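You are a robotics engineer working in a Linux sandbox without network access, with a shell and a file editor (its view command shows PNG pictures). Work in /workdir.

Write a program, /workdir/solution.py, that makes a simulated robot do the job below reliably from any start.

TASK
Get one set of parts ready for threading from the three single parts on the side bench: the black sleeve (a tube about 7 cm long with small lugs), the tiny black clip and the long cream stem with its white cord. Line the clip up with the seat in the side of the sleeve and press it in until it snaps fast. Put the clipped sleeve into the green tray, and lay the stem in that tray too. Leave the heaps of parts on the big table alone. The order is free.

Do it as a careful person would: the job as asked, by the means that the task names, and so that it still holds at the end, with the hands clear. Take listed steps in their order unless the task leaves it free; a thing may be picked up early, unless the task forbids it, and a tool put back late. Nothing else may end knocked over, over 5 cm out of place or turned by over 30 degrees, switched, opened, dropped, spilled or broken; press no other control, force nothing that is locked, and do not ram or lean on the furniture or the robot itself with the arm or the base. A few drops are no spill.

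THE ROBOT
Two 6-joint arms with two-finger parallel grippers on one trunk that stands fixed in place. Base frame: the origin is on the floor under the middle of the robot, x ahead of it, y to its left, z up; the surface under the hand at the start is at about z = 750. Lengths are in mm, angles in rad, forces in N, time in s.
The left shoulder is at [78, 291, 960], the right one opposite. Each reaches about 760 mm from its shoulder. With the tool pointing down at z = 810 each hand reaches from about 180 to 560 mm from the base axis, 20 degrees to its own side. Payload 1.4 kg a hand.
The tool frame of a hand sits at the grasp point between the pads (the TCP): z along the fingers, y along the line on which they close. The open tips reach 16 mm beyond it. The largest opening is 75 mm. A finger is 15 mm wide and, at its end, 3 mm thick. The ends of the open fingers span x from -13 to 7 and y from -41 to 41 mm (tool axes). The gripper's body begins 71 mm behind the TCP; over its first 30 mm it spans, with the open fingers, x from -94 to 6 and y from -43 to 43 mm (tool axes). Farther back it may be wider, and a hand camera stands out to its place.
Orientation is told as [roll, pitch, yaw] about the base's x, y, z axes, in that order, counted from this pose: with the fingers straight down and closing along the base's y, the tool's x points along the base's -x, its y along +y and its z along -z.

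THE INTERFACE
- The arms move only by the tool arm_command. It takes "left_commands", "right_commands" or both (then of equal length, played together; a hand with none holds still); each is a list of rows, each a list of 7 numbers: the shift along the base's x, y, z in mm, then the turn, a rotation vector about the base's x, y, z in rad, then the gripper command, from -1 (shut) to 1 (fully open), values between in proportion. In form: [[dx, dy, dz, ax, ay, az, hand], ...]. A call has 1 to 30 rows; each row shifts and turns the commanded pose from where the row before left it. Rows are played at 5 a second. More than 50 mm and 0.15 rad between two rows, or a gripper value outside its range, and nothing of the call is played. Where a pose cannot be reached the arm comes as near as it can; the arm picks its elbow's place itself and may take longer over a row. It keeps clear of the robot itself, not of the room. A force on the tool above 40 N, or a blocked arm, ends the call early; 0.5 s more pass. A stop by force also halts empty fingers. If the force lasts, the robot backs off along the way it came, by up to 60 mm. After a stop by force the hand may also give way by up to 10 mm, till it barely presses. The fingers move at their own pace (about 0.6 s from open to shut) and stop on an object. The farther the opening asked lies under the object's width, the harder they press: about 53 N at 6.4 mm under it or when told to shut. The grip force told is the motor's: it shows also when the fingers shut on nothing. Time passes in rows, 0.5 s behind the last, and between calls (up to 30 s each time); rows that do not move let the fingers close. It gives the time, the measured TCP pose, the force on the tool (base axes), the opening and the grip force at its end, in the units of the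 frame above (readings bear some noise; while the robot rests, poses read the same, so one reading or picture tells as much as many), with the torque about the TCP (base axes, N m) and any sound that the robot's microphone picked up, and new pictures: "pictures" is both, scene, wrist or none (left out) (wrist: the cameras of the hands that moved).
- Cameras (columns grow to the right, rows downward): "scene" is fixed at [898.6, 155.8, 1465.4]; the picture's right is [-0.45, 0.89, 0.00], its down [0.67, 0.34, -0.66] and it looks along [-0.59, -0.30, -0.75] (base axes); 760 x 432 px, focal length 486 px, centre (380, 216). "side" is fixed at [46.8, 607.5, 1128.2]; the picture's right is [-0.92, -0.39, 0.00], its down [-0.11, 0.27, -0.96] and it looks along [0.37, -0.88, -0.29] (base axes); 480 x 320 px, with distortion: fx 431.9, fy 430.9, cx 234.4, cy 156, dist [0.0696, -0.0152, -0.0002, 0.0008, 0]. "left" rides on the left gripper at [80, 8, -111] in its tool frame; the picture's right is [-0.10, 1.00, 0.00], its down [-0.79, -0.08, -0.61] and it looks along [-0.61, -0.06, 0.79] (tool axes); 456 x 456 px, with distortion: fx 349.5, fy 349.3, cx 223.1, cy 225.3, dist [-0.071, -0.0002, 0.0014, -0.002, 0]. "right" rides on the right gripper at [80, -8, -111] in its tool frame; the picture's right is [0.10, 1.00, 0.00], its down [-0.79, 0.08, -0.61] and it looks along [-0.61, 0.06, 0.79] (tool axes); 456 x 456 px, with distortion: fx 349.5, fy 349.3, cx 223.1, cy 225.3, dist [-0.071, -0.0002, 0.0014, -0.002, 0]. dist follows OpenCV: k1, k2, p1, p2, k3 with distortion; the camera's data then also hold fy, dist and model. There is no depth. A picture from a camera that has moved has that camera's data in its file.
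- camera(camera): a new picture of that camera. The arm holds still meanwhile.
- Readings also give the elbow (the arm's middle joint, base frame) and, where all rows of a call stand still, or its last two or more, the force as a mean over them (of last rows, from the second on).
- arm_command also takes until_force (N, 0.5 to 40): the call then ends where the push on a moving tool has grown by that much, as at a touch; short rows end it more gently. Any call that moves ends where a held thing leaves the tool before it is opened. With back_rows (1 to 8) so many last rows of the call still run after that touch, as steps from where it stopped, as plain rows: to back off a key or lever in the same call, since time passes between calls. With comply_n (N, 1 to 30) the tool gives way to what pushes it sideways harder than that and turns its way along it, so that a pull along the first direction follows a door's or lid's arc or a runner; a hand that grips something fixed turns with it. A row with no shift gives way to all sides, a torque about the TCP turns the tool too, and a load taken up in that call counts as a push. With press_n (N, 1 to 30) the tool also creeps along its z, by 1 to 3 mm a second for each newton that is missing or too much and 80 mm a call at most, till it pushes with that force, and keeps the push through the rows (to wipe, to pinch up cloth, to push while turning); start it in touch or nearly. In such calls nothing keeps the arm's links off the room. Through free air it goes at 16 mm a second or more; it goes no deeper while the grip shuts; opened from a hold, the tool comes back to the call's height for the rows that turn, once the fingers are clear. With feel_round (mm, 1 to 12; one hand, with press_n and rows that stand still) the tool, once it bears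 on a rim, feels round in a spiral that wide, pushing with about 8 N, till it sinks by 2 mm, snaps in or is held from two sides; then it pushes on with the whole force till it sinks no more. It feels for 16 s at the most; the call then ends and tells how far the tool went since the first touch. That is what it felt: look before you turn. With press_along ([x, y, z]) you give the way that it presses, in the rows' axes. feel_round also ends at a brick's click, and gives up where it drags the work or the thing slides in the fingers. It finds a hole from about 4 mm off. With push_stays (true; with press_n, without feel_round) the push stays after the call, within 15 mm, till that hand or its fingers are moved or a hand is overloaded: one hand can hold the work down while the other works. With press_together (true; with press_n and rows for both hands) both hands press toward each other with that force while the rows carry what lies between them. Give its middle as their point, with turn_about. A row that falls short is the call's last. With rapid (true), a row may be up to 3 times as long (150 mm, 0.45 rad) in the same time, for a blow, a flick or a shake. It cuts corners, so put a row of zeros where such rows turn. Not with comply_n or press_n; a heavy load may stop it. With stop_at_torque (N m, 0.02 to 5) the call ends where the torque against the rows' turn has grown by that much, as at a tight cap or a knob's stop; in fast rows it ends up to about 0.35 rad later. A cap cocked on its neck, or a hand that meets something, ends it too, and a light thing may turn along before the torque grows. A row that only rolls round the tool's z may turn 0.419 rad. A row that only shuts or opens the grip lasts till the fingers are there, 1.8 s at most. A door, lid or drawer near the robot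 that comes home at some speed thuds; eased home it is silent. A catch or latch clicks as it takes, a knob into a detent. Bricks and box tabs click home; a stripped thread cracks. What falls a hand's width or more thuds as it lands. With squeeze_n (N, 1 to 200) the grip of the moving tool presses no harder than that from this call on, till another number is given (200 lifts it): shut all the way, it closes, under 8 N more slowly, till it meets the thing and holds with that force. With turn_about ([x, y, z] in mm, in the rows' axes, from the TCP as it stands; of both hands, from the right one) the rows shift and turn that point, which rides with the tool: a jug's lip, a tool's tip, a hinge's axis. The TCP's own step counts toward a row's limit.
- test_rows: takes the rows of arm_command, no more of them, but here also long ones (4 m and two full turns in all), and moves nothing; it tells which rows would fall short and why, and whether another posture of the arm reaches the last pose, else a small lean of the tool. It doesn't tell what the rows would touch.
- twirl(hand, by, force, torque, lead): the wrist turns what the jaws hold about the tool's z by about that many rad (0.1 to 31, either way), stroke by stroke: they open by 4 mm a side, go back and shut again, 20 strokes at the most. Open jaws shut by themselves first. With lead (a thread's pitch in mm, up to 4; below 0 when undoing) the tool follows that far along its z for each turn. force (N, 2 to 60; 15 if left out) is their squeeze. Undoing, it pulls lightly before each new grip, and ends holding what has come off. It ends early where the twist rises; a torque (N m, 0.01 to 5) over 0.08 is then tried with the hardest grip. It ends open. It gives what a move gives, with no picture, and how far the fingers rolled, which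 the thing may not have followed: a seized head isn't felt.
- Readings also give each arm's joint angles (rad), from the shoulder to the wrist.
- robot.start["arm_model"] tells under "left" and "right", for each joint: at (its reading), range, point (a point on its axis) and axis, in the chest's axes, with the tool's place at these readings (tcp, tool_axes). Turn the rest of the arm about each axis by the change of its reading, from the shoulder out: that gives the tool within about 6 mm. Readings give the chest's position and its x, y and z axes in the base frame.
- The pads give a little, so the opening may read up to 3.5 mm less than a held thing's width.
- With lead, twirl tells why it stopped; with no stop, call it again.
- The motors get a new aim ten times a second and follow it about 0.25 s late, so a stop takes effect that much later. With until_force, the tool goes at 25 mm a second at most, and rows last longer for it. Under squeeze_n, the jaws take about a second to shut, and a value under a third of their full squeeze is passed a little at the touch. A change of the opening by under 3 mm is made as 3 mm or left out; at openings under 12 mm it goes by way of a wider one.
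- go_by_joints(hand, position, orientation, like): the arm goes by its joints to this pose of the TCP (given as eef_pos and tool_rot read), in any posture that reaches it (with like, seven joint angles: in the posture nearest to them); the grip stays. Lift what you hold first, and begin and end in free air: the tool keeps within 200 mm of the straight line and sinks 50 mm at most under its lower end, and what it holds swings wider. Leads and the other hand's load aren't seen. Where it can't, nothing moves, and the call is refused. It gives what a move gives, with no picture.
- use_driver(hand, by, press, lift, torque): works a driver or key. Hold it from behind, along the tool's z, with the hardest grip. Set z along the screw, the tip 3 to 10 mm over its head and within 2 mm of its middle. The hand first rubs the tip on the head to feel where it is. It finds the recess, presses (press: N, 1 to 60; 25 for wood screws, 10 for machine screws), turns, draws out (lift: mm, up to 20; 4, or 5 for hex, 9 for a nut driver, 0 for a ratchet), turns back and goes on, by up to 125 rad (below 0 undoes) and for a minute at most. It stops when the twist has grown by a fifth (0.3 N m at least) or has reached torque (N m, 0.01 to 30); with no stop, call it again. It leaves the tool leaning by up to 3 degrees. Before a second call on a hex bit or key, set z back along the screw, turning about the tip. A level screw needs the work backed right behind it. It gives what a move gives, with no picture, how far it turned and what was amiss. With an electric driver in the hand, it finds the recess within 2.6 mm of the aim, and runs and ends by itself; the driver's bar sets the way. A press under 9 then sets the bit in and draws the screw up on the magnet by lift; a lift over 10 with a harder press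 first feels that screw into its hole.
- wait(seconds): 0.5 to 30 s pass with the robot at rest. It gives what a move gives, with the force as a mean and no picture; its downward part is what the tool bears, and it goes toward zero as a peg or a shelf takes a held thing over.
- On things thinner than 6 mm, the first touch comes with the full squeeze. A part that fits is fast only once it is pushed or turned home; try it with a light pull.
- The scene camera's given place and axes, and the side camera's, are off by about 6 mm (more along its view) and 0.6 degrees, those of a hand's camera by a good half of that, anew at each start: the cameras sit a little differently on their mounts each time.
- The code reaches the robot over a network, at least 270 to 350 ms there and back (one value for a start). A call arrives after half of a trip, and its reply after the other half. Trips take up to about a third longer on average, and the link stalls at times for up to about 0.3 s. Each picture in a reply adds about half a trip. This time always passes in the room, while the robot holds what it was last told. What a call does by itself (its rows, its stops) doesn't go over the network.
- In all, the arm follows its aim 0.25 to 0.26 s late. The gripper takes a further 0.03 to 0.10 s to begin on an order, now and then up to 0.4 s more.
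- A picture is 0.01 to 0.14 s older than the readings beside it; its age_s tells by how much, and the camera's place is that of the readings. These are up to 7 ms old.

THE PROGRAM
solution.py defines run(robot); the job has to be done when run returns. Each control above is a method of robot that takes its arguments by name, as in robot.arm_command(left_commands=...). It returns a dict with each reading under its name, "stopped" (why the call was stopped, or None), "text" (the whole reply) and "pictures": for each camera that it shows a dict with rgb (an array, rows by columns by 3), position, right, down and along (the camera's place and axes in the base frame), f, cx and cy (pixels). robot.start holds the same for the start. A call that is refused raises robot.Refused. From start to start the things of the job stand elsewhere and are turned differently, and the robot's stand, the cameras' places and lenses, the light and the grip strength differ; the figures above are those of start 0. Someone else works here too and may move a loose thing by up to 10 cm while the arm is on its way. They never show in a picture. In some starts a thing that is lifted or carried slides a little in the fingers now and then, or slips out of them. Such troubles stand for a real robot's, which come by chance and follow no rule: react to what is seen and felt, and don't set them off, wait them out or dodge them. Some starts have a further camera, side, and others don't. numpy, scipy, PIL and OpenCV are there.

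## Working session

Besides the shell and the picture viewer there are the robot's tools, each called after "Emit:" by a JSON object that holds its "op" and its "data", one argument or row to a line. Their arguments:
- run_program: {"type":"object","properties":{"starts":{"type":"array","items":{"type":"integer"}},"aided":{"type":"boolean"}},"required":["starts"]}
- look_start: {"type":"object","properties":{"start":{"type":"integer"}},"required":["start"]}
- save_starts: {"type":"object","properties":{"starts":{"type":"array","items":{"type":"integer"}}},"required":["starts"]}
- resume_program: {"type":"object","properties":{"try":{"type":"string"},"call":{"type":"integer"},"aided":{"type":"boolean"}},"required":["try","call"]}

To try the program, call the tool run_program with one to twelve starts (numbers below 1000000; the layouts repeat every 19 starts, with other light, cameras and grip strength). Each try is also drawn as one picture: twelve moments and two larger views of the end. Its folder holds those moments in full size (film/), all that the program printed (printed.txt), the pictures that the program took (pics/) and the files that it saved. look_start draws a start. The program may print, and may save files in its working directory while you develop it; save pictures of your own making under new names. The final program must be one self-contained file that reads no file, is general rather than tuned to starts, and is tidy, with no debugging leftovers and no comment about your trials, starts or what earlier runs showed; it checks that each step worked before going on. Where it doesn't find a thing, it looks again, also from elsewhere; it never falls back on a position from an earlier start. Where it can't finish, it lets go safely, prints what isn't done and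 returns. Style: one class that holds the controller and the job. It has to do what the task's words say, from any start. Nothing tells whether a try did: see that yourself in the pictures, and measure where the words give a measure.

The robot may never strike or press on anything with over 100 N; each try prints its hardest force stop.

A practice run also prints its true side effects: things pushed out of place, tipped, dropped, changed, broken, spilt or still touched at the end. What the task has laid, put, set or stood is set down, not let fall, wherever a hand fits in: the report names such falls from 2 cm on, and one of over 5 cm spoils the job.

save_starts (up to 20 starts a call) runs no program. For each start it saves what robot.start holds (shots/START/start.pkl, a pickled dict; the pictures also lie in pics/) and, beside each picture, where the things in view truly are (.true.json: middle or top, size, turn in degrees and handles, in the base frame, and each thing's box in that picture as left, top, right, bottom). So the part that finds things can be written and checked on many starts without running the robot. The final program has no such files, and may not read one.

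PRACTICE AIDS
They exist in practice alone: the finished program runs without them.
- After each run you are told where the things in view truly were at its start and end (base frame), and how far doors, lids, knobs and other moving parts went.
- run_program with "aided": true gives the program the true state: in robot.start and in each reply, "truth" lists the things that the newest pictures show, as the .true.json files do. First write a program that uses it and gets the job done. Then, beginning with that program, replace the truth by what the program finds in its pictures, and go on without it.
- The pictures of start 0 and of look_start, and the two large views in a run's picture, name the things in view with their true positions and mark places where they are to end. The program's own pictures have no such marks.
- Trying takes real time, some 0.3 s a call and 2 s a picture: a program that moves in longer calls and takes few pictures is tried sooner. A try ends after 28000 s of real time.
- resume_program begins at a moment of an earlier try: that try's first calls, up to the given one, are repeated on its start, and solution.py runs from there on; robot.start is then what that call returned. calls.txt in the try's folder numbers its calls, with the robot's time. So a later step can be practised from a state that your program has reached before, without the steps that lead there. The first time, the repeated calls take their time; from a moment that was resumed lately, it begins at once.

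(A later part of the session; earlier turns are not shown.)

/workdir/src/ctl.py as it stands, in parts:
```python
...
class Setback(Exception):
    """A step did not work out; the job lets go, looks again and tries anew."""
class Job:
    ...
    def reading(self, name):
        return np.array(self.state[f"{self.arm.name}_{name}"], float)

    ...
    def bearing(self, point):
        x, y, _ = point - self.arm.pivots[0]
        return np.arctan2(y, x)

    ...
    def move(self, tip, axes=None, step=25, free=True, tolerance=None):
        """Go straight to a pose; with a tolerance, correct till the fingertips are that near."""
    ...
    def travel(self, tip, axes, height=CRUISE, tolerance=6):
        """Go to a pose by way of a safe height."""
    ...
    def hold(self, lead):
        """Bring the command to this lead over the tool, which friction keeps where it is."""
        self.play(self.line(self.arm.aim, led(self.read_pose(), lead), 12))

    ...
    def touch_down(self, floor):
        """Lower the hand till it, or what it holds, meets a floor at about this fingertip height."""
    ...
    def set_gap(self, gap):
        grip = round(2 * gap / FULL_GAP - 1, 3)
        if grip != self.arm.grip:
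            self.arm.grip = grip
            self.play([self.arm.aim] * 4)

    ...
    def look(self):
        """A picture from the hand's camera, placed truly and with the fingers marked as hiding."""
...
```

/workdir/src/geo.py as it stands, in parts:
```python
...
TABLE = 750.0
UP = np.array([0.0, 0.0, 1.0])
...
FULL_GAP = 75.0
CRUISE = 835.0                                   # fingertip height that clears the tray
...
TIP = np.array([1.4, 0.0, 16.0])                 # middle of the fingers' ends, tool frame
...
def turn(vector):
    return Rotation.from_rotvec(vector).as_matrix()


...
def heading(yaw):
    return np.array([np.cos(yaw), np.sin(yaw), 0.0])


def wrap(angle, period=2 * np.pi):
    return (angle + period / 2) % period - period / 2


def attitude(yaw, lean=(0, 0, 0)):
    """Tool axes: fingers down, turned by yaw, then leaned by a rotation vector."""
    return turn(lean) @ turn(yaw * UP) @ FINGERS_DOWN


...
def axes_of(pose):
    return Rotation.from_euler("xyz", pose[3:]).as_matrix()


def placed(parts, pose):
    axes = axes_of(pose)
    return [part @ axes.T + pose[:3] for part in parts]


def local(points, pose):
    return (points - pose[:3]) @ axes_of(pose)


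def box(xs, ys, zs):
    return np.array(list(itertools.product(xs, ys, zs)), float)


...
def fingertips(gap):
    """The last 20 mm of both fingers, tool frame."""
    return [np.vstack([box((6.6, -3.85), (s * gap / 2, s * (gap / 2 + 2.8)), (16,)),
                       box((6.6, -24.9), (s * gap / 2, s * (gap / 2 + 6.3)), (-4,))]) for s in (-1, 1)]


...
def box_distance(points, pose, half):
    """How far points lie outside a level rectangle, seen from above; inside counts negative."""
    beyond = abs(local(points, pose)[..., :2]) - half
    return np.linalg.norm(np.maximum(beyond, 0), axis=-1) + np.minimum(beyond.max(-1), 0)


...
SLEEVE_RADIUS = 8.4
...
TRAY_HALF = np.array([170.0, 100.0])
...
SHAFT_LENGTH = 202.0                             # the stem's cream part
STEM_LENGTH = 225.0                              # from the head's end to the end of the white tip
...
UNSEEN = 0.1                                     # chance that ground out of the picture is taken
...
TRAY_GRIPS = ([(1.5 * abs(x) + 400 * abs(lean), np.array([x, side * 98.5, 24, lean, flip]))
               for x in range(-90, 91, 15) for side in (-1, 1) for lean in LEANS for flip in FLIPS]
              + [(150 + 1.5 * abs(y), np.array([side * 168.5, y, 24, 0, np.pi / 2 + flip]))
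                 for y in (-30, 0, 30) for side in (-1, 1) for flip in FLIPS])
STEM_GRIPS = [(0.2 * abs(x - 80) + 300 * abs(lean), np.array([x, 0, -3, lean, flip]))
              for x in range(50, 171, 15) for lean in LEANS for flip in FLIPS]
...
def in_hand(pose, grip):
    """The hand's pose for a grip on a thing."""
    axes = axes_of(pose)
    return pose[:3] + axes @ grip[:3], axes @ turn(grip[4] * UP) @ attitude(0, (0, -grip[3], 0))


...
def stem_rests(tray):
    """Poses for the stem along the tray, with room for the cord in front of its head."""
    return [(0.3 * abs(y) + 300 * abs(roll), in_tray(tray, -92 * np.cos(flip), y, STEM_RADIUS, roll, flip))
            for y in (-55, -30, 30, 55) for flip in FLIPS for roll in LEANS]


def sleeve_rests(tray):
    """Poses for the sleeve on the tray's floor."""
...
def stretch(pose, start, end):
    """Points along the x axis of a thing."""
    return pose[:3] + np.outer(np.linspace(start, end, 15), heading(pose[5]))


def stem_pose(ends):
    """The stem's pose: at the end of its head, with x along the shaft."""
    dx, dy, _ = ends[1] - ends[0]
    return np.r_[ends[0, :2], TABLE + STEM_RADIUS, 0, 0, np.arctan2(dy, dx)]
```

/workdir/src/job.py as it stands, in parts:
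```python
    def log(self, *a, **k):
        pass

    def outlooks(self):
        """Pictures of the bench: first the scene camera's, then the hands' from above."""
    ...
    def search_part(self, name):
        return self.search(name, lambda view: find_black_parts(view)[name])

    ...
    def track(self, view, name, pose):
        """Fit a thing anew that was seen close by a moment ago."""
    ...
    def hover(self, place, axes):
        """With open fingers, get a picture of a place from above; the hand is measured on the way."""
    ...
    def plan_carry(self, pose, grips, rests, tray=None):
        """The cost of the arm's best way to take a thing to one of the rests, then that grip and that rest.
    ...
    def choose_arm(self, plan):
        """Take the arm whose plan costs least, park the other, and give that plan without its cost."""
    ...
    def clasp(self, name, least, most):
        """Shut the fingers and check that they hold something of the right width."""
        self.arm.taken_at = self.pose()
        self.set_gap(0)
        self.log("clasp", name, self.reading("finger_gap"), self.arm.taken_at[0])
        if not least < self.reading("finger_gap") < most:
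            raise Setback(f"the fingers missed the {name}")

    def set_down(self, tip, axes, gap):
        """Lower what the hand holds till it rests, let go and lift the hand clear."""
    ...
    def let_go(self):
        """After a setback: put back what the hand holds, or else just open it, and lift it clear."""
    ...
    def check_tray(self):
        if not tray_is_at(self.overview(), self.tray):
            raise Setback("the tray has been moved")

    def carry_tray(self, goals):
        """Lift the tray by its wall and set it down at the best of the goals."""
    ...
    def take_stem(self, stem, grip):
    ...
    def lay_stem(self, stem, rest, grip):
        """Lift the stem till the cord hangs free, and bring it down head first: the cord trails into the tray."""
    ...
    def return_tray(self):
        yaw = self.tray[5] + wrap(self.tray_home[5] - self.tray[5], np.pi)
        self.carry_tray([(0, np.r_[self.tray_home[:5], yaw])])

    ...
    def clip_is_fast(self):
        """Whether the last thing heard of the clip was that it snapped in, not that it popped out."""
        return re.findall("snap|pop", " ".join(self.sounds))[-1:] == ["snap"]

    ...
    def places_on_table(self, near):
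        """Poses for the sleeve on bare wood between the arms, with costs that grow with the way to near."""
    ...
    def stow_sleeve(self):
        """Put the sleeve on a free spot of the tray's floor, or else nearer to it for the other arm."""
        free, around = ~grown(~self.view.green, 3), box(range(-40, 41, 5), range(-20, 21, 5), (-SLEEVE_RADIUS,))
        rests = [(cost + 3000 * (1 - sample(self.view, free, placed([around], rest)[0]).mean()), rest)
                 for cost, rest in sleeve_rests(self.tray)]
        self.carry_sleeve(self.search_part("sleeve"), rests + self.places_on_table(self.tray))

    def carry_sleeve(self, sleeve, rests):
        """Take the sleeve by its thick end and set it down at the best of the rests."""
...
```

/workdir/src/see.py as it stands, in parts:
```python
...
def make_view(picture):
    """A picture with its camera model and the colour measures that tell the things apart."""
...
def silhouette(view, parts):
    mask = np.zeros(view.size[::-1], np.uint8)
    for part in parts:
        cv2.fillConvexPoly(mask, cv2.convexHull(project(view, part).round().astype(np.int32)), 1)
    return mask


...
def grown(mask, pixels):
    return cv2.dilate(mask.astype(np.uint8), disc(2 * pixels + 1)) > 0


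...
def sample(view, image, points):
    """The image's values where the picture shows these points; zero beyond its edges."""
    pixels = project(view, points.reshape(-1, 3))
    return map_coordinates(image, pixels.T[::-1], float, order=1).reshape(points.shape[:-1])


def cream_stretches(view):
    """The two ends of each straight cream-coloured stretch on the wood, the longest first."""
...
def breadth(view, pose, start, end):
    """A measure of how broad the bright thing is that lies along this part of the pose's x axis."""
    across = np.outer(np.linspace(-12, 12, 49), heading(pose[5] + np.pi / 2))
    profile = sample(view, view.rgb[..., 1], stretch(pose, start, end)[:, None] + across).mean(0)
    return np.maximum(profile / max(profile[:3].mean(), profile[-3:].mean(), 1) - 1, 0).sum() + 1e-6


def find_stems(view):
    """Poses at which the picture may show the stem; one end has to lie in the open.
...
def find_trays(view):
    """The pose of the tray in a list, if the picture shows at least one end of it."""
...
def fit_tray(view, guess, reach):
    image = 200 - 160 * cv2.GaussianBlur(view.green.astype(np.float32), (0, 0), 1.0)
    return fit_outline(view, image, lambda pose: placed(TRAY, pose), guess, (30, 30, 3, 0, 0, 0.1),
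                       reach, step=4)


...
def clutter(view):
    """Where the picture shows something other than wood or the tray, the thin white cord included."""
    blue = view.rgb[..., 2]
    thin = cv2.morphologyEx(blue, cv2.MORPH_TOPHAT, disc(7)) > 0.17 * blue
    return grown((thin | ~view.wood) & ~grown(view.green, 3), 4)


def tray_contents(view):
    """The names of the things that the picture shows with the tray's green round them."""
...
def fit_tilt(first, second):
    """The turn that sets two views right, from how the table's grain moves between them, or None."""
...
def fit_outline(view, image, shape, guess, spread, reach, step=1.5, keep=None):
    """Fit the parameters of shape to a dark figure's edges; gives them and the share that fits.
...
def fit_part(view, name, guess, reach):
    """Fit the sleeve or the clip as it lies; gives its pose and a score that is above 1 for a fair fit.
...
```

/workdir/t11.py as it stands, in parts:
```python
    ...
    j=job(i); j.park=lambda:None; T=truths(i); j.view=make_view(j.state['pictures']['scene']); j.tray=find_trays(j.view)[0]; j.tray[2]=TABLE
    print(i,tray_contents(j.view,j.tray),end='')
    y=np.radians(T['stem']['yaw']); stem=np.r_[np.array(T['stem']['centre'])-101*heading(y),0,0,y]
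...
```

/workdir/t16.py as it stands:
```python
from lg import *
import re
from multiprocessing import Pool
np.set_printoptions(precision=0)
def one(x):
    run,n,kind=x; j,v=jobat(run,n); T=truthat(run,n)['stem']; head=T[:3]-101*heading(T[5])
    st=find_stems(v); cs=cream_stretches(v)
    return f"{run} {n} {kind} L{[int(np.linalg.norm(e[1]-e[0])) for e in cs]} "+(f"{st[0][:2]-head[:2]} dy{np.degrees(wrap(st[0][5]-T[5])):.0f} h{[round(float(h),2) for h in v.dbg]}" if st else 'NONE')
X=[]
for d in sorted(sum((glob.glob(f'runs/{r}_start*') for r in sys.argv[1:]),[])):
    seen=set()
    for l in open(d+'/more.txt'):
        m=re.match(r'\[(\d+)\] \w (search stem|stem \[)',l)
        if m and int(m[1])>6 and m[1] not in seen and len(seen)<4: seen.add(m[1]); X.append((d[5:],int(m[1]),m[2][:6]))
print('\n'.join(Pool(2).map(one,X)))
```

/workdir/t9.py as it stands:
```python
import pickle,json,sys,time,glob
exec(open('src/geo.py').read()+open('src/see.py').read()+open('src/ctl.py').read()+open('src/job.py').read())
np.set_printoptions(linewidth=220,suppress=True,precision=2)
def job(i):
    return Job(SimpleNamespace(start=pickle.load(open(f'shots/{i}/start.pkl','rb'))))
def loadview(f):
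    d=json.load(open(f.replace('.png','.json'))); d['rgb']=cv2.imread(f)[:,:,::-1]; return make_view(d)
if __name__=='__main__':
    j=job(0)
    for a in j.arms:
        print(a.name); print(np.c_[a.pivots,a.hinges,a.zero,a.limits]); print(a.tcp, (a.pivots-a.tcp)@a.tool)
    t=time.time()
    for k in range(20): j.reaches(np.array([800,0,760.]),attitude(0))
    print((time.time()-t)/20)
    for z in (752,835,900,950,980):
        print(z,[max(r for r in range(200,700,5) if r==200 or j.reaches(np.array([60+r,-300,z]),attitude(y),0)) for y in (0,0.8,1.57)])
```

View /workdir/v/a.png

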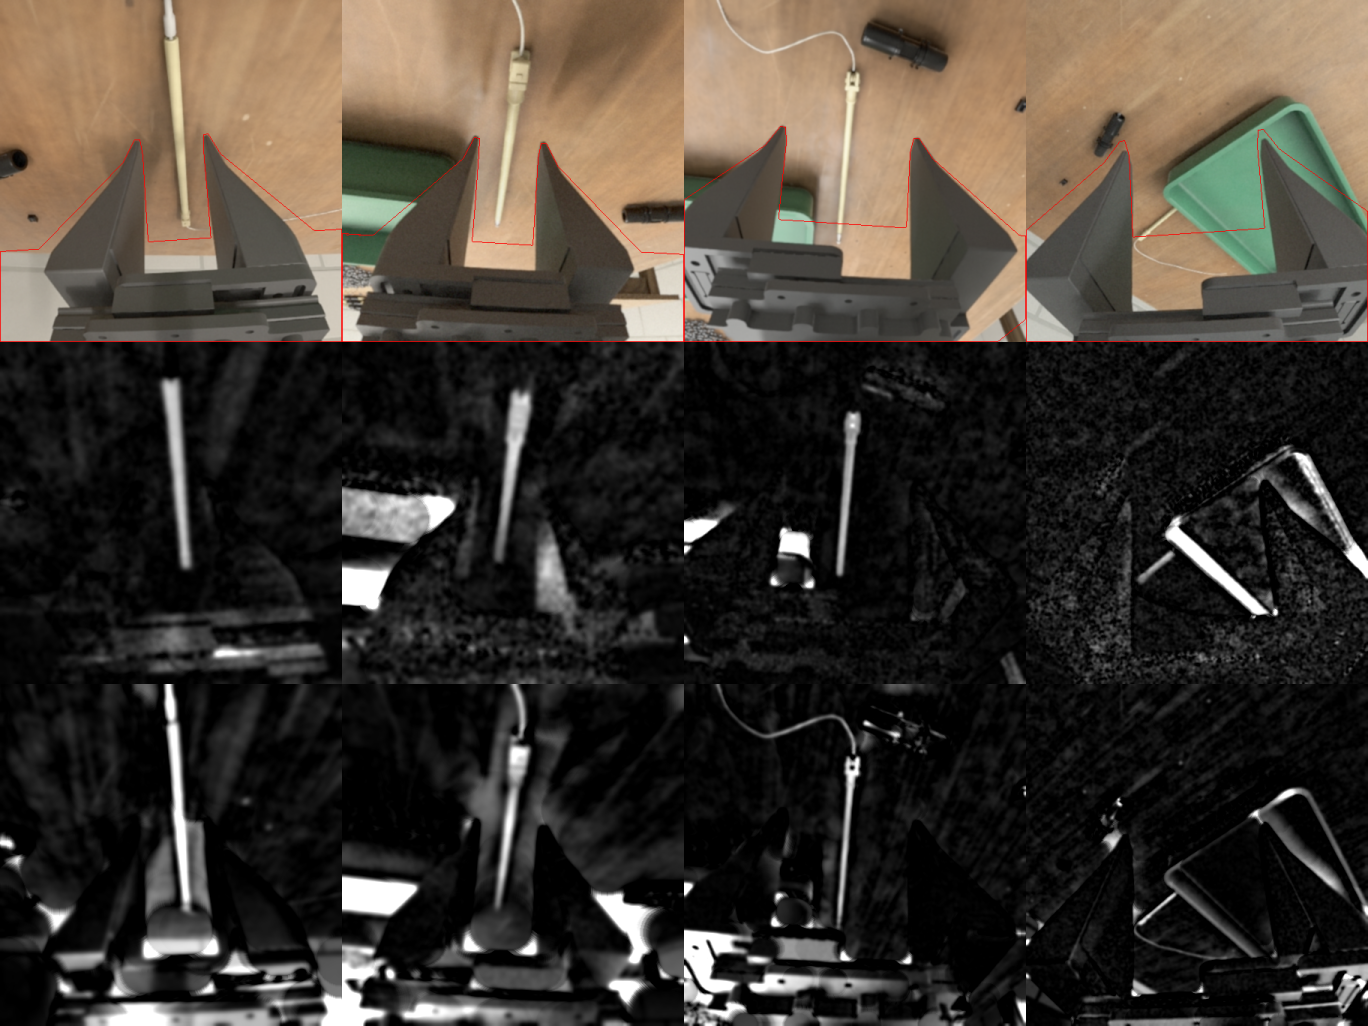

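```bash
cd /workdir && cat > ed.py <<'EOF'
class F:
    def __init__(s,n): s.p=f'/workdir/src/{n}.py'; s.t=open(s.p).read()
    def rep(s,a,b):
        assert s.t.count(a)==1,(s.t.count(a),a); s.t=s.t.replace(a,b); return s
    def between(s,a,b,new):
        i=s.t.index(a); k=s.t.index(b,i+1) if b else len(s.t); s.t=s.t[:i]+new+s.t[k:]; return s
    def save(s): open(s.p,'w').write(s.t)
EOF
python3 - <<'EOF'
from ed import F
s,g,c,j=F('see'),F('geo'),F('ctl'),F('job')
s.between('def find_stems(','def find_trays(','''def find_stems(view):
    """Poses at which the picture may show the stem; one of its ends has to lie in the open.

    The head is broader than the shaft and ends in the thin cord; the other end goes on in the white tip.
    """
    open_ground = view.bright > np.percentile(view.bright, 75) - 0.9
    open_ground &= ~grown(silhouette(view, view.hidden) | view.green, 2)
    stems = []
    for ends in cream_stretches(view):
        shaft, verdicts = min(np.linalg.norm(ends[1] - ends[0]) - 25, 35), []
        for pose in (stem_pose(ends), stem_pose(ends[::-1])):
            if sample(view, open_ground, stretch(pose, -13, 0)).min() > 0.5:
                step = breadth(view, pose, 3, 22) - breadth(view, pose, -18, -5)
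                headness = np.clip(step / breadth(view, pose, shaft, shaft + 20) - 0.62, -0.4, 0.5)
                turned = pose + np.r_[SHAFT_LENGTH * heading(pose[5]), 0, 0, np.pi]
                verdicts.append((abs(headness), pose if headness > 0 else turned))
        if verdicts:
            stems.append(max(verdicts, key=lambda verdict: verdict[0])[1])
    return stems


''')
s.rep('("stem", red > 1.35, 80, 4)','("stem", red > 1.35, 60, 4)')
s.rep('''    """Whether the picture shows next to no green outside this pose of the tray, and no wood inside."""''','''    """Whether the picture shows next to no green outside this pose of the tray, and no wood inside it."""''')
s.rep('''brown = (view.orange > 0.5 * view.rgb[..., 0]) & ~grown(silhouette(view, view.hidden), 4)''','''brown = view.wood & (view.orange > 0.5 * view.rgb[..., 0])''')

g.rep('LEANS = (0.0, 0.17, -0.17, 0.35, -0.35)','LEANS = (0.0, 0.17, -0.17, 0.35, -0.35, 0.5, -0.5)')
g.rep('for x in range(-90, 91, 15) for side','for x in range(-140, 141, 20) for side')
g.rep('''CRAMPED = 800.0 ''','''EASY_REACH = 600.0                               # how far from a shoulder the tray is still easy to fill
CRAMPED = 800.0 ''')

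c.rep('''        self.mistakes = []
        self.view = None
        self.tray = None
        self.tray_home = None
        self.clip_in_seat = False
''','''        self.view = None
        self.scene_drop = 0.0
        self.sightings = {}
        self.mistakes = set()
        self.tray = None
        self.tray_home = None
        self.stowed = set()
        self.stem_in_tray = None
''')
c.rep("grip = round(2 * gap / FULL_GAP - 1, 3)","grip = round(min(2 * gap / FULL_GAP - 1, 1), 3)")
c.rep('''        return make_view(self.robot.camera(camera="scene")["pictures"]["scene"])
''','''        view = make_view(self.robot.camera(camera="scene")["pictures"]["scene"])
        view.eye -= self.scene_drop * UP
        return view
''')
c.between('    def measure_hand(',None,'''    def fit_fingers(self, view):
        """How far the fingertips are off their supposed place in the picture just taken, and how sure that is."""
        (tip, axes), shape = self.pose(), fingertips(self.reading("finger_gap"))
        bare = SimpleNamespace(**{**vars(view), "hidden": []})
        return fit_outline(bare, view.warm, lambda offset: [(part - TIP + offset) @ axes.T + tip for part in shape],
                           np.zeros(3), (3, 3, 3), 16, keep=near_tips)

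    def measure_hand(self):
        """Over bare wood, with open fingers: find the hand's true tilt and its fingertips in the picture."""
        (tip, axes), views, fits = self.pose(), [], []
        for way in (None, axes[:, 1], axes[:, 0]):
            if way is not None:
                self.move(tip - way * np.copysign(40, way @ heading(self.bearing(tip))), axes)
            views.append(self.look())
            fits.append(self.fit_fingers(views[-1]))
        tilts = [tilt for pair in itertools.combinations(views, 2) if (tilt := fit_tilt(*pair)) is not None]
        offset, share = max(fits, key=lambda fit: fit[1])
        if tilts:
            self.arm.tilt = self.arm.tilt + turn(-self.bearing(tip) * UP) @ np.mean(tilts, 0)
        if share > 0.7:
            self.arm.fingers = self.arm.fingers + offset
        if tilts and share > 0.7:
            self.arm.measured_at = tip
        self.log("hand", np.degrees(tilts), np.degrees(self.arm.tilt), offset, share if share > 0.7 else 0.0)
        self.move(tip, axes)
''')

j.between('    def search(self','    def search_part(','''    def distance(self, pose):
        return min(np.linalg.norm(pose[:2] - arm.pivots[0][:2]) for arm in self.arms)

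    def search(self, name, find):
        """The first pose that find gives within reach, but for sightings that proved wrong before."""
        for number, self.view in enumerate(self.outlooks()):
            for pose in [pose for pose in find(self.view) if self.distance(pose) < 780 and pose[0] > 170][:2]:
                self.sightings[name] = (name, number, *np.round(pose[:2] / 20))
                if self.sightings[name] not in self.mistakes:
                    self.log("search", name, number, pose)
                    return pose
            if name in tray_contents(self.view) and self.sightings.get(name) not in self.mistakes:
                self.stowed.add(name)
                raise Setback(f"the {name} already lies in the tray")
        self.mistakes.clear()
        raise Setback(f"the {name} is nowhere to be seen")

    def mistaken(self, name):
        self.mistakes.add(self.sightings[name])
        return Setback(f"the {name} is not where it seemed to be")

''')
j.between('    def track(self','    def hover(','''    def track(self, view, name, pose):
        """Fit a thing anew that was seen close by a moment ago."""
        near, wide = (fit_part(view, name, pose, reach) for reach in (8, 16))
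        pose, score = wide if wide[1] > 1.1 * near[1] else near
        self.log("track", name, pose=pose, score=score, view=view)
        if score < 1:
            raise Setback(f"the {name} has gone from its place")
        return pose

''')
j.rep("above = np.r_[place[:2], CRUISE] - 15 * axes[:, 0]","above = np.r_[place[:2], CRUISE] + 8 * axes[:, 0]")
j.rep('''            self.mistakes.append((name, guess[:2]))
            raise Setback(f"the {name} is not where it seemed to be")
''','''            raise self.mistaken(name)
''')
j.between('    def carry_tray(','    def take_stem(','''    def carry_tray(self, goals):
        """Lift the tray by its wall and set it down at the best of the goals."""
        grip, goal = self.choose_arm(lambda: self.plan_carry(self.tray, TRAY_GRIPS, goals))
        tip, axes = in_hand(self.tray, grip)
        view = self.hover(tip, axes)
        self.check_tray()
        seen, share = fit_tray(view, self.tray, 40)
        self.log("tray", grip, seen - self.tray, share, goal - self.tray)
        if share < 0.3:
            raise Setback("the hand does not see the tray's wall")
        seen[2] = TABLE
        seen[:3] -= axes[:, 0] * ((seen - self.tray)[:3] @ axes[:, 0])
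        seen[2] = TABLE
        tip, axes = in_hand(seen, grip)
        self.set_gap(45)
        self.move(tip + 35 * UP, axes, step=12, tolerance=4)
        self.move(tip, axes, step=10, tolerance=4)
        self.clasp("tray", 1.8, 9)
        if self.tray_home is None:
            self.tray_home = self.tray
        self.move(tip + 22 * UP, axes, step=6, tolerance=5)
        tip, axes = in_hand(seen + goal - self.tray, grip)
        self.move(tip + 22 * UP, axes, step=10)
        self.set_down(tip, axes, 45)

    def places_aside(self, stem):
        """Places on bare wood, with their costs, where the tray frees the stem and can take it."""
        floor = np.array(list(itertools.product(range(-175, 176, 5), range(-105, 106, 5), [0])), float)
        taken, places = clutter(self.view) - UNSEEN, []
        for shift in itertools.product(range(-180, 181, 20), repeat=2):
            goal = self.tray + np.r_[shift, 0, 0, 0, 0]
            if box_distance(stretch(stem, 0, STEM_LENGTH), goal, TRAY_HALF).min() > 30:
                points = placed([floor], goal)[0]
                points = points[box_distance(points, self.tray, TRAY_HALF) > 12]
                places.append((3 * np.hypot(*shift) + 3 * (sample(self.view, taken, points) + UNSEEN).sum()
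                               + 8 * max(self.distance(goal) - 520, 0), goal))
        return [(cost + min(self.plan_stem(stem, goal)[0] for self.arm in self.arms) / 4, goal)
                for cost, goal in sorted(places, key=lambda place: place[0])[:6]]

    def plan_stem(self, stem, tray):
        return self.plan_carry(stem, STEM_GRIPS, stem_rests(tray), tray)

    def stow_stem(self):
        """Lay the stem in the tray; if the tray stands on it or too far off, that is moved first."""
        stem = self.search("stem", find_stems)
        if (box_distance(stretch(stem, -20, STEM_LENGTH), self.tray, TRAY_HALF).min() < 12
                or self.distance(self.tray) > EASY_REACH
                or all(np.isinf(self.plan_stem(stem, self.tray)[0]) for self.arm in self.arms)):
            return self.carry_tray(self.places_aside(stem))
        for _ in range(3):
            grip, rest = self.choose_arm(lambda: self.plan_stem(stem, self.tray))
            self.log("stem plan", grip, rest)
            axes = attitude(stem[5] + grip[4])
            view = self.hover(max(stretch(stem, 15, 200), key=lambda point: point @ axes[:, 0]), axes)
            expected, stem = stem, next(iter(find_stems(view)), None)
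            self.log("stem", stem)
            if stem is None:
                raise self.mistaken("stem")
            if np.linalg.norm(stem[:2] - expected[:2]) < 40 and abs(wrap(stem[5] - expected[5])) < 0.25:
                self.take_stem(stem, grip)
                return self.lay_stem(stem, rest, grip)
        raise Setback("the stem does not stay in its place")

''')
j.between('    def take_stem(','    def lay_stem(','''    def take_stem(self, stem, grip):
        tip, axes = in_hand(stem, grip)
        self.set_gap(34)
        self.travel(tip + 30 * UP, axes, CRUISE - 20)
        for seen in map(stem_pose, cream_stretches(self.look())):
            aside, askew = local(tip, seen)[1], wrap(seen[5] - stem[5], np.pi)
            if abs(aside) < 25 and abs(askew) < 0.25:
                break
        else:
            raise Setback("the stem has gone from its place")
        tip, axes = tip - aside * axes_of(seen)[:, 1], turn(askew * UP) @ axes
        self.move(tip + 14 * UP, axes, step=8, tolerance=5)
        self.touch_down(TABLE)
        self.hold((self.arm.lead + self.arm.rising) / 2)
        self.clasp("stem", 3.5, 13)

''')
j.rep('''        self.set_down(*in_hand(rest, grip), 26)
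''','''        self.stem_in_tray = local(stretch(rest, -10, STEM_LENGTH + 10), self.tray)
        self.set_down(*in_hand(rest, grip), 26)
        self.confirm_stowed("stem")

    def confirm_stowed(self, name):
        """Check with the hand's camera that the thing just set down lies in the tray."""
        self.set_gap(50)
        self.stowed |= {name} & tray_contents(self.look())
        self.log("stowed", name, name in self.stowed)
''')
j.between('    def return_tray(','    # ------------------------------------------------------------ clip and','''    def return_tray(self):
        self.carry_tray([(40 * short, self.tray_home - (short, 0, 0, 0, 0, 0)) for short in (0, 15)])

''')
j.between('    def stow_sleeve(','    def carry_sleeve(','''    def stow_sleeve(self):
        """Put the sleeve on a free spot of the tray's floor, or else nearer to it for the other arm."""
        sleeve, rests = self.search_part("sleeve"), []
        free, around = ~grown(~self.view.green, 2), box(range(-40, 41, 5), range(-20, 21, 5), (-SLEEVE_RADIUS,))
        for cost, rest in sleeve_rests(self.tray):
            points = placed([around], rest)[0]
            if self.stem_in_tray is not None:
                stem = placed([self.stem_in_tray], self.tray)[0]
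                cost += 40 * max(25 - box_distance(stem, rest, (36, 20)).min(), 0)
            rests.append((cost + 3000 * (1 - sample(self.view, free, points).mean()), rest))
        self.carry_sleeve(sleeve, rests + self.places_on_table(self.tray))
        self.confirm_stowed("sleeve")

''')
j.between('    def left_to_do(',None,'''    def find_tray(self):
        """Find the tray anew. As it stands on the table, it also tells how high the scene camera truly is."""
        tray = self.search("tray", find_trays)
        if not self.view.hidden:
            self.scene_drop += tray[2] - TABLE
        tray[2] = TABLE
        if self.tray is not None:
            tray[5] = self.tray[5] + wrap(tray[5] - self.tray[5], np.pi)
        if self.tray_home is not None and np.linalg.norm(tray[:2] - self.tray_home[:2]) < 28:
            self.tray_home = None
        self.tray = tray

    def left_to_do(self):
        """The steps that are not done, in their order, each with what is lacking."""
        steps = {self.stow_stem: "stem" not in self.stowed and "the stem is not in the tray",
                 self.return_tray: self.tray_home is not None and "the tray is not back in its place",
                 self.snap_clip: not self.clip_is_fast() and "the clip is not fast in the sleeve",
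                 self.stow_sleeve: "sleeve" not in self.stowed and "the sleeve is not in the tray"}
        if self.tray_home is not None and self.distance(self.tray_home) > EASY_REACH:
            steps[self.return_tray] = steps.pop(self.return_tray)
        return {step: lack for step, lack in steps.items() if lack}

    def work(self):
        tries = collections.Counter()
        for _ in range(36):
            try:
                self.find_tray()
                self.log("left", *self.left_to_do().values())
                steps = [step for step in self.left_to_do()
                         if tries[step] < 8 and (step != self.stow_sleeve or self.clip_is_fast())]
                if not steps:
                    break
                tries[steps[0]] += 1
                steps[0]()
            except (Setback, self.robot.Refused) as setback:
                print(f"Setback: {setback}.")
                self.let_go()
        lacks = self.left_to_do().values()
        print(f"Not done: {'; '.join(lacks)}." if lacks else "Done.")
''')
j.rep('''        seen[2] = TABLE
        seen[:3] -= axes[:, 0] * ((seen - self.tray)[:3] @ axes[:, 0])
        seen[2] = TABLE
''','''        seen[:3] = self.tray[:3] + axes[:, 1] * ((seen - self.tray)[:3] @ axes[:, 1])
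''')
for f in (s,g,c,j): f.save()
EOF
sed -i 's/ h{\[round(float(h),2) for h in v.dbg\]}//' t16.py; OMP_NUM_THREADS=1 python3 t13.py | cut -c1-150;  OMP_NUM_THREADS=1 python3 t16.py 035 037 | grep -v "dy-\?[0-2]$"; sed -i 's/tray_contents(j.view,j.tray)/tray_contents(j.view)/' t11.py; python3 t11.py 0 2 6 7 8 9 15 16| cut -c1-170
```

```text
  7 tray[ -5. -10.   3.] stem[ -7. -14.] dy-2 h[] n1 sleeve[ 2. -8.] n1 clip[-2. -9.] n1  {'sleeve'}
105 tray[-4.  9.  5.] stem[-11.   7.] dy0 h[] n1 sleeve[-6. 12.] n1   NOCLIP
2 bad of 79
035_start2 43 stem [ L[214, 39] [197.  40.] dy-180
037_start16 8 search L[89] NONE
037_start16 22 search L[100] NONE
037_start16 29 search L[99] NONE
037_start16 36 search L[103] NONE
037_start6 35 stem [ L[180] NONE
0 set()   [(564, [0, -100]), (585, [-20, -100]), (652, [20, -100]), (670, [0, -120])]
   tray right [ 0. 98. 24.  0.  0.] [   0. -100.] 1.7s
   stem right [50.  0. -3.  0.  0.] [-92.  30.   6.] [0. 0. 2.] 0.1s
   snap [(443, 394), (392, 507)]
   sleeve right [-26.   0.  -6.   0.   0.] [-78.  40.  11.] [0. 0. 2.] 1920 1.3s
2 set()   [(592, [0, -80]), (595, [20, -80]), (676, [20, -100]), (679, [40, -80])]
   tray right [ 0. 98. 24.  0.  0.] [  0. -80.] 2.2s
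   stem right [50.  0. -3.  0.  0.] [-92.  30.   6.] [0. 0. 2.] 0.1s
   snap [(430, 325), (9999, 554)]
   sleeve left [-26.   0.  -6.   0.   0.] [78. -0. 11.] [0. 0. 6.] 1916 0.7s
6 set()   [(569, [0, -100]), (573, [-20, -100]), (619, [20, -100]), (635, [40, -100])]
   tray right [ 0. 98. 24.  0.  0.] [ -20. -100.] 1.4s
   stem right [50.  0. -3.  0.  0.] [92. 30.  6.] [0. 0. 5.] 0.1s
   snap [(444, 358), (358, 471)]
   sleeve right [-26.   0.  -6.   0.   0.] [-104.   20.   11.] [0. 0. 6.] 1908 1.2s
7 {'sleeve'}   [(813, [-40, 140]), (829, [-60, 140]), (857, [-80, 140]), (870, [-100, 140])]
   tray left [-168.    0.   24.    0.    5.] [-60. 140.] 1.5s
   stem left [170.   0.  -3.   0.   3.] [92. 30.  6.] [0. 0. 3.] 0.2s
   snap [(477, 9999), (447, 406)]
   sleeve left [-26.   0.  -6.   0.   0.] [-104.   20.   11.] [0. 0. 5.] 1908 1.3s
8 set()   [(521, [-20, -80]), (573, [-20, -100]), (609, [0, -80]), (645, [-40, -100])]
   tray right [ 0. 98. 24.  0.  0.] [-20. -80.] 1.9s
   stem right [50.  0. -3.  0.  0.] [-92.  30.   6.] [0. 0. 2.] 0.1s
   snap [(384, 338), (9999, 9999)]
   sleeve left [-20.   0.  -6.   0.   3.] [104.  20.  11.] [0. 0. 2.] 1912 0.8s
9 set()   [(804, [0, -100]), (806, [-20, -100]), (896, [20, -100]), (915, [-20, -120])]
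   tray right [ 0. 98. 24.  0.  3.] [ -20. -100.] 1.4s
   stem right [50.  0. -3.  0.  0.] [92. 30.  6.] [0. 0. 5.] 0.1s
   snap [(521, 428), (355, 462)]
   sleeve right [-20.   0.  -6.   0.   3.] [-26.  40.  11.] [0. 0. 2.] 1964 1.5s
15 set()   [(708, [20, -100]), (757, [40, -100]), (801, [20, -120]), (809, [-20, -120])]
   tray right [ 0. 98. 24.  0.  0.] [  20. -100.] 2.2s
   stem right [50.  0. -3.  0.  0.] [-92.  30.   6.] [0. 0. 2.] 0.2s
   snap [(464, 325), (9999, 559)]
   sleeve left [-26.   0.  -6.  -0.   0.] [161. 221.   8.] [0. 0. 0.] 1916 0.4s
16 set()   [(860, [-60, 119]), (878, [-80, 119]), (879, [-100, 119]), (923, [-60, 139])]
   tray left [-168.    0.   24.    0.    5.] [-100.  120.] 1.4s
   stem left [170.   0.  -3.   0.   3.] [92. 30.  6.] [0. 0. 3.] 0.2s
   snap [(468, 9999), (468, 406)]
   sleeve left [-26.   0.  -6.   0.   0.] [-78.  40.  11.] [0. 0. 0.] 1904 1.0s
```

```bash
cd /workdir && ls && wc -l src/*.py && cat build.py
```

```text
a10.py
a11.py
a12.py
a13.py
a14.py
a2.py
a3.py
a4.py
a5.py
a6.py
a8.py
a8b.py
a9.py
build.py
e1.py
e10.py
e11.py
e12.py
e13.py
e14.py
e15.py
e16.py
e17.py
e18.py
e2.py
e3.py
e4.py
e5.py
e6.py
e7.py
e8.py
e9.py
ed.py
ends.py
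fit0.py
lg.py
lib0.py
look0.py
mkset.py
mod0.py
mont.py
old
pics
runs
set.pkl
shots
solution.py
src
st0.py
start0
t1.py
t10.py
t11.py
t12.py
t13.py
t14.py
t15.py
t16.py
t2.py
t3.py
t4.py
t5.py
t6.py
t7.py
t8.py
t9.py
v
  244 src/ctl.py
   50 src/dev.py
  205 src/geo.py
  499 src/job.py
  350 src/see.py
   15 src/x1.py
   22 src/x2.py
   26 src/x3.py
   25 src/x4.py
   15 src/x5.py
    5 src/x6.py
   15 src/x7.py
   17 src/x8.py
 1488 total
import sys,os
parts=['geo','see','ctl','job']
s=''.join(open(f'src/{p}.py').read() for p in parts if os.path.exists(f'src/{p}.py'))
for a in sys.argv[1:]: s+='\n\n'+open(f'src/{a}.py').read()
open('solution.py','w').write(s)
compile(s,'solution.py','exec'); print(len(s.splitlines()),'lines')
```

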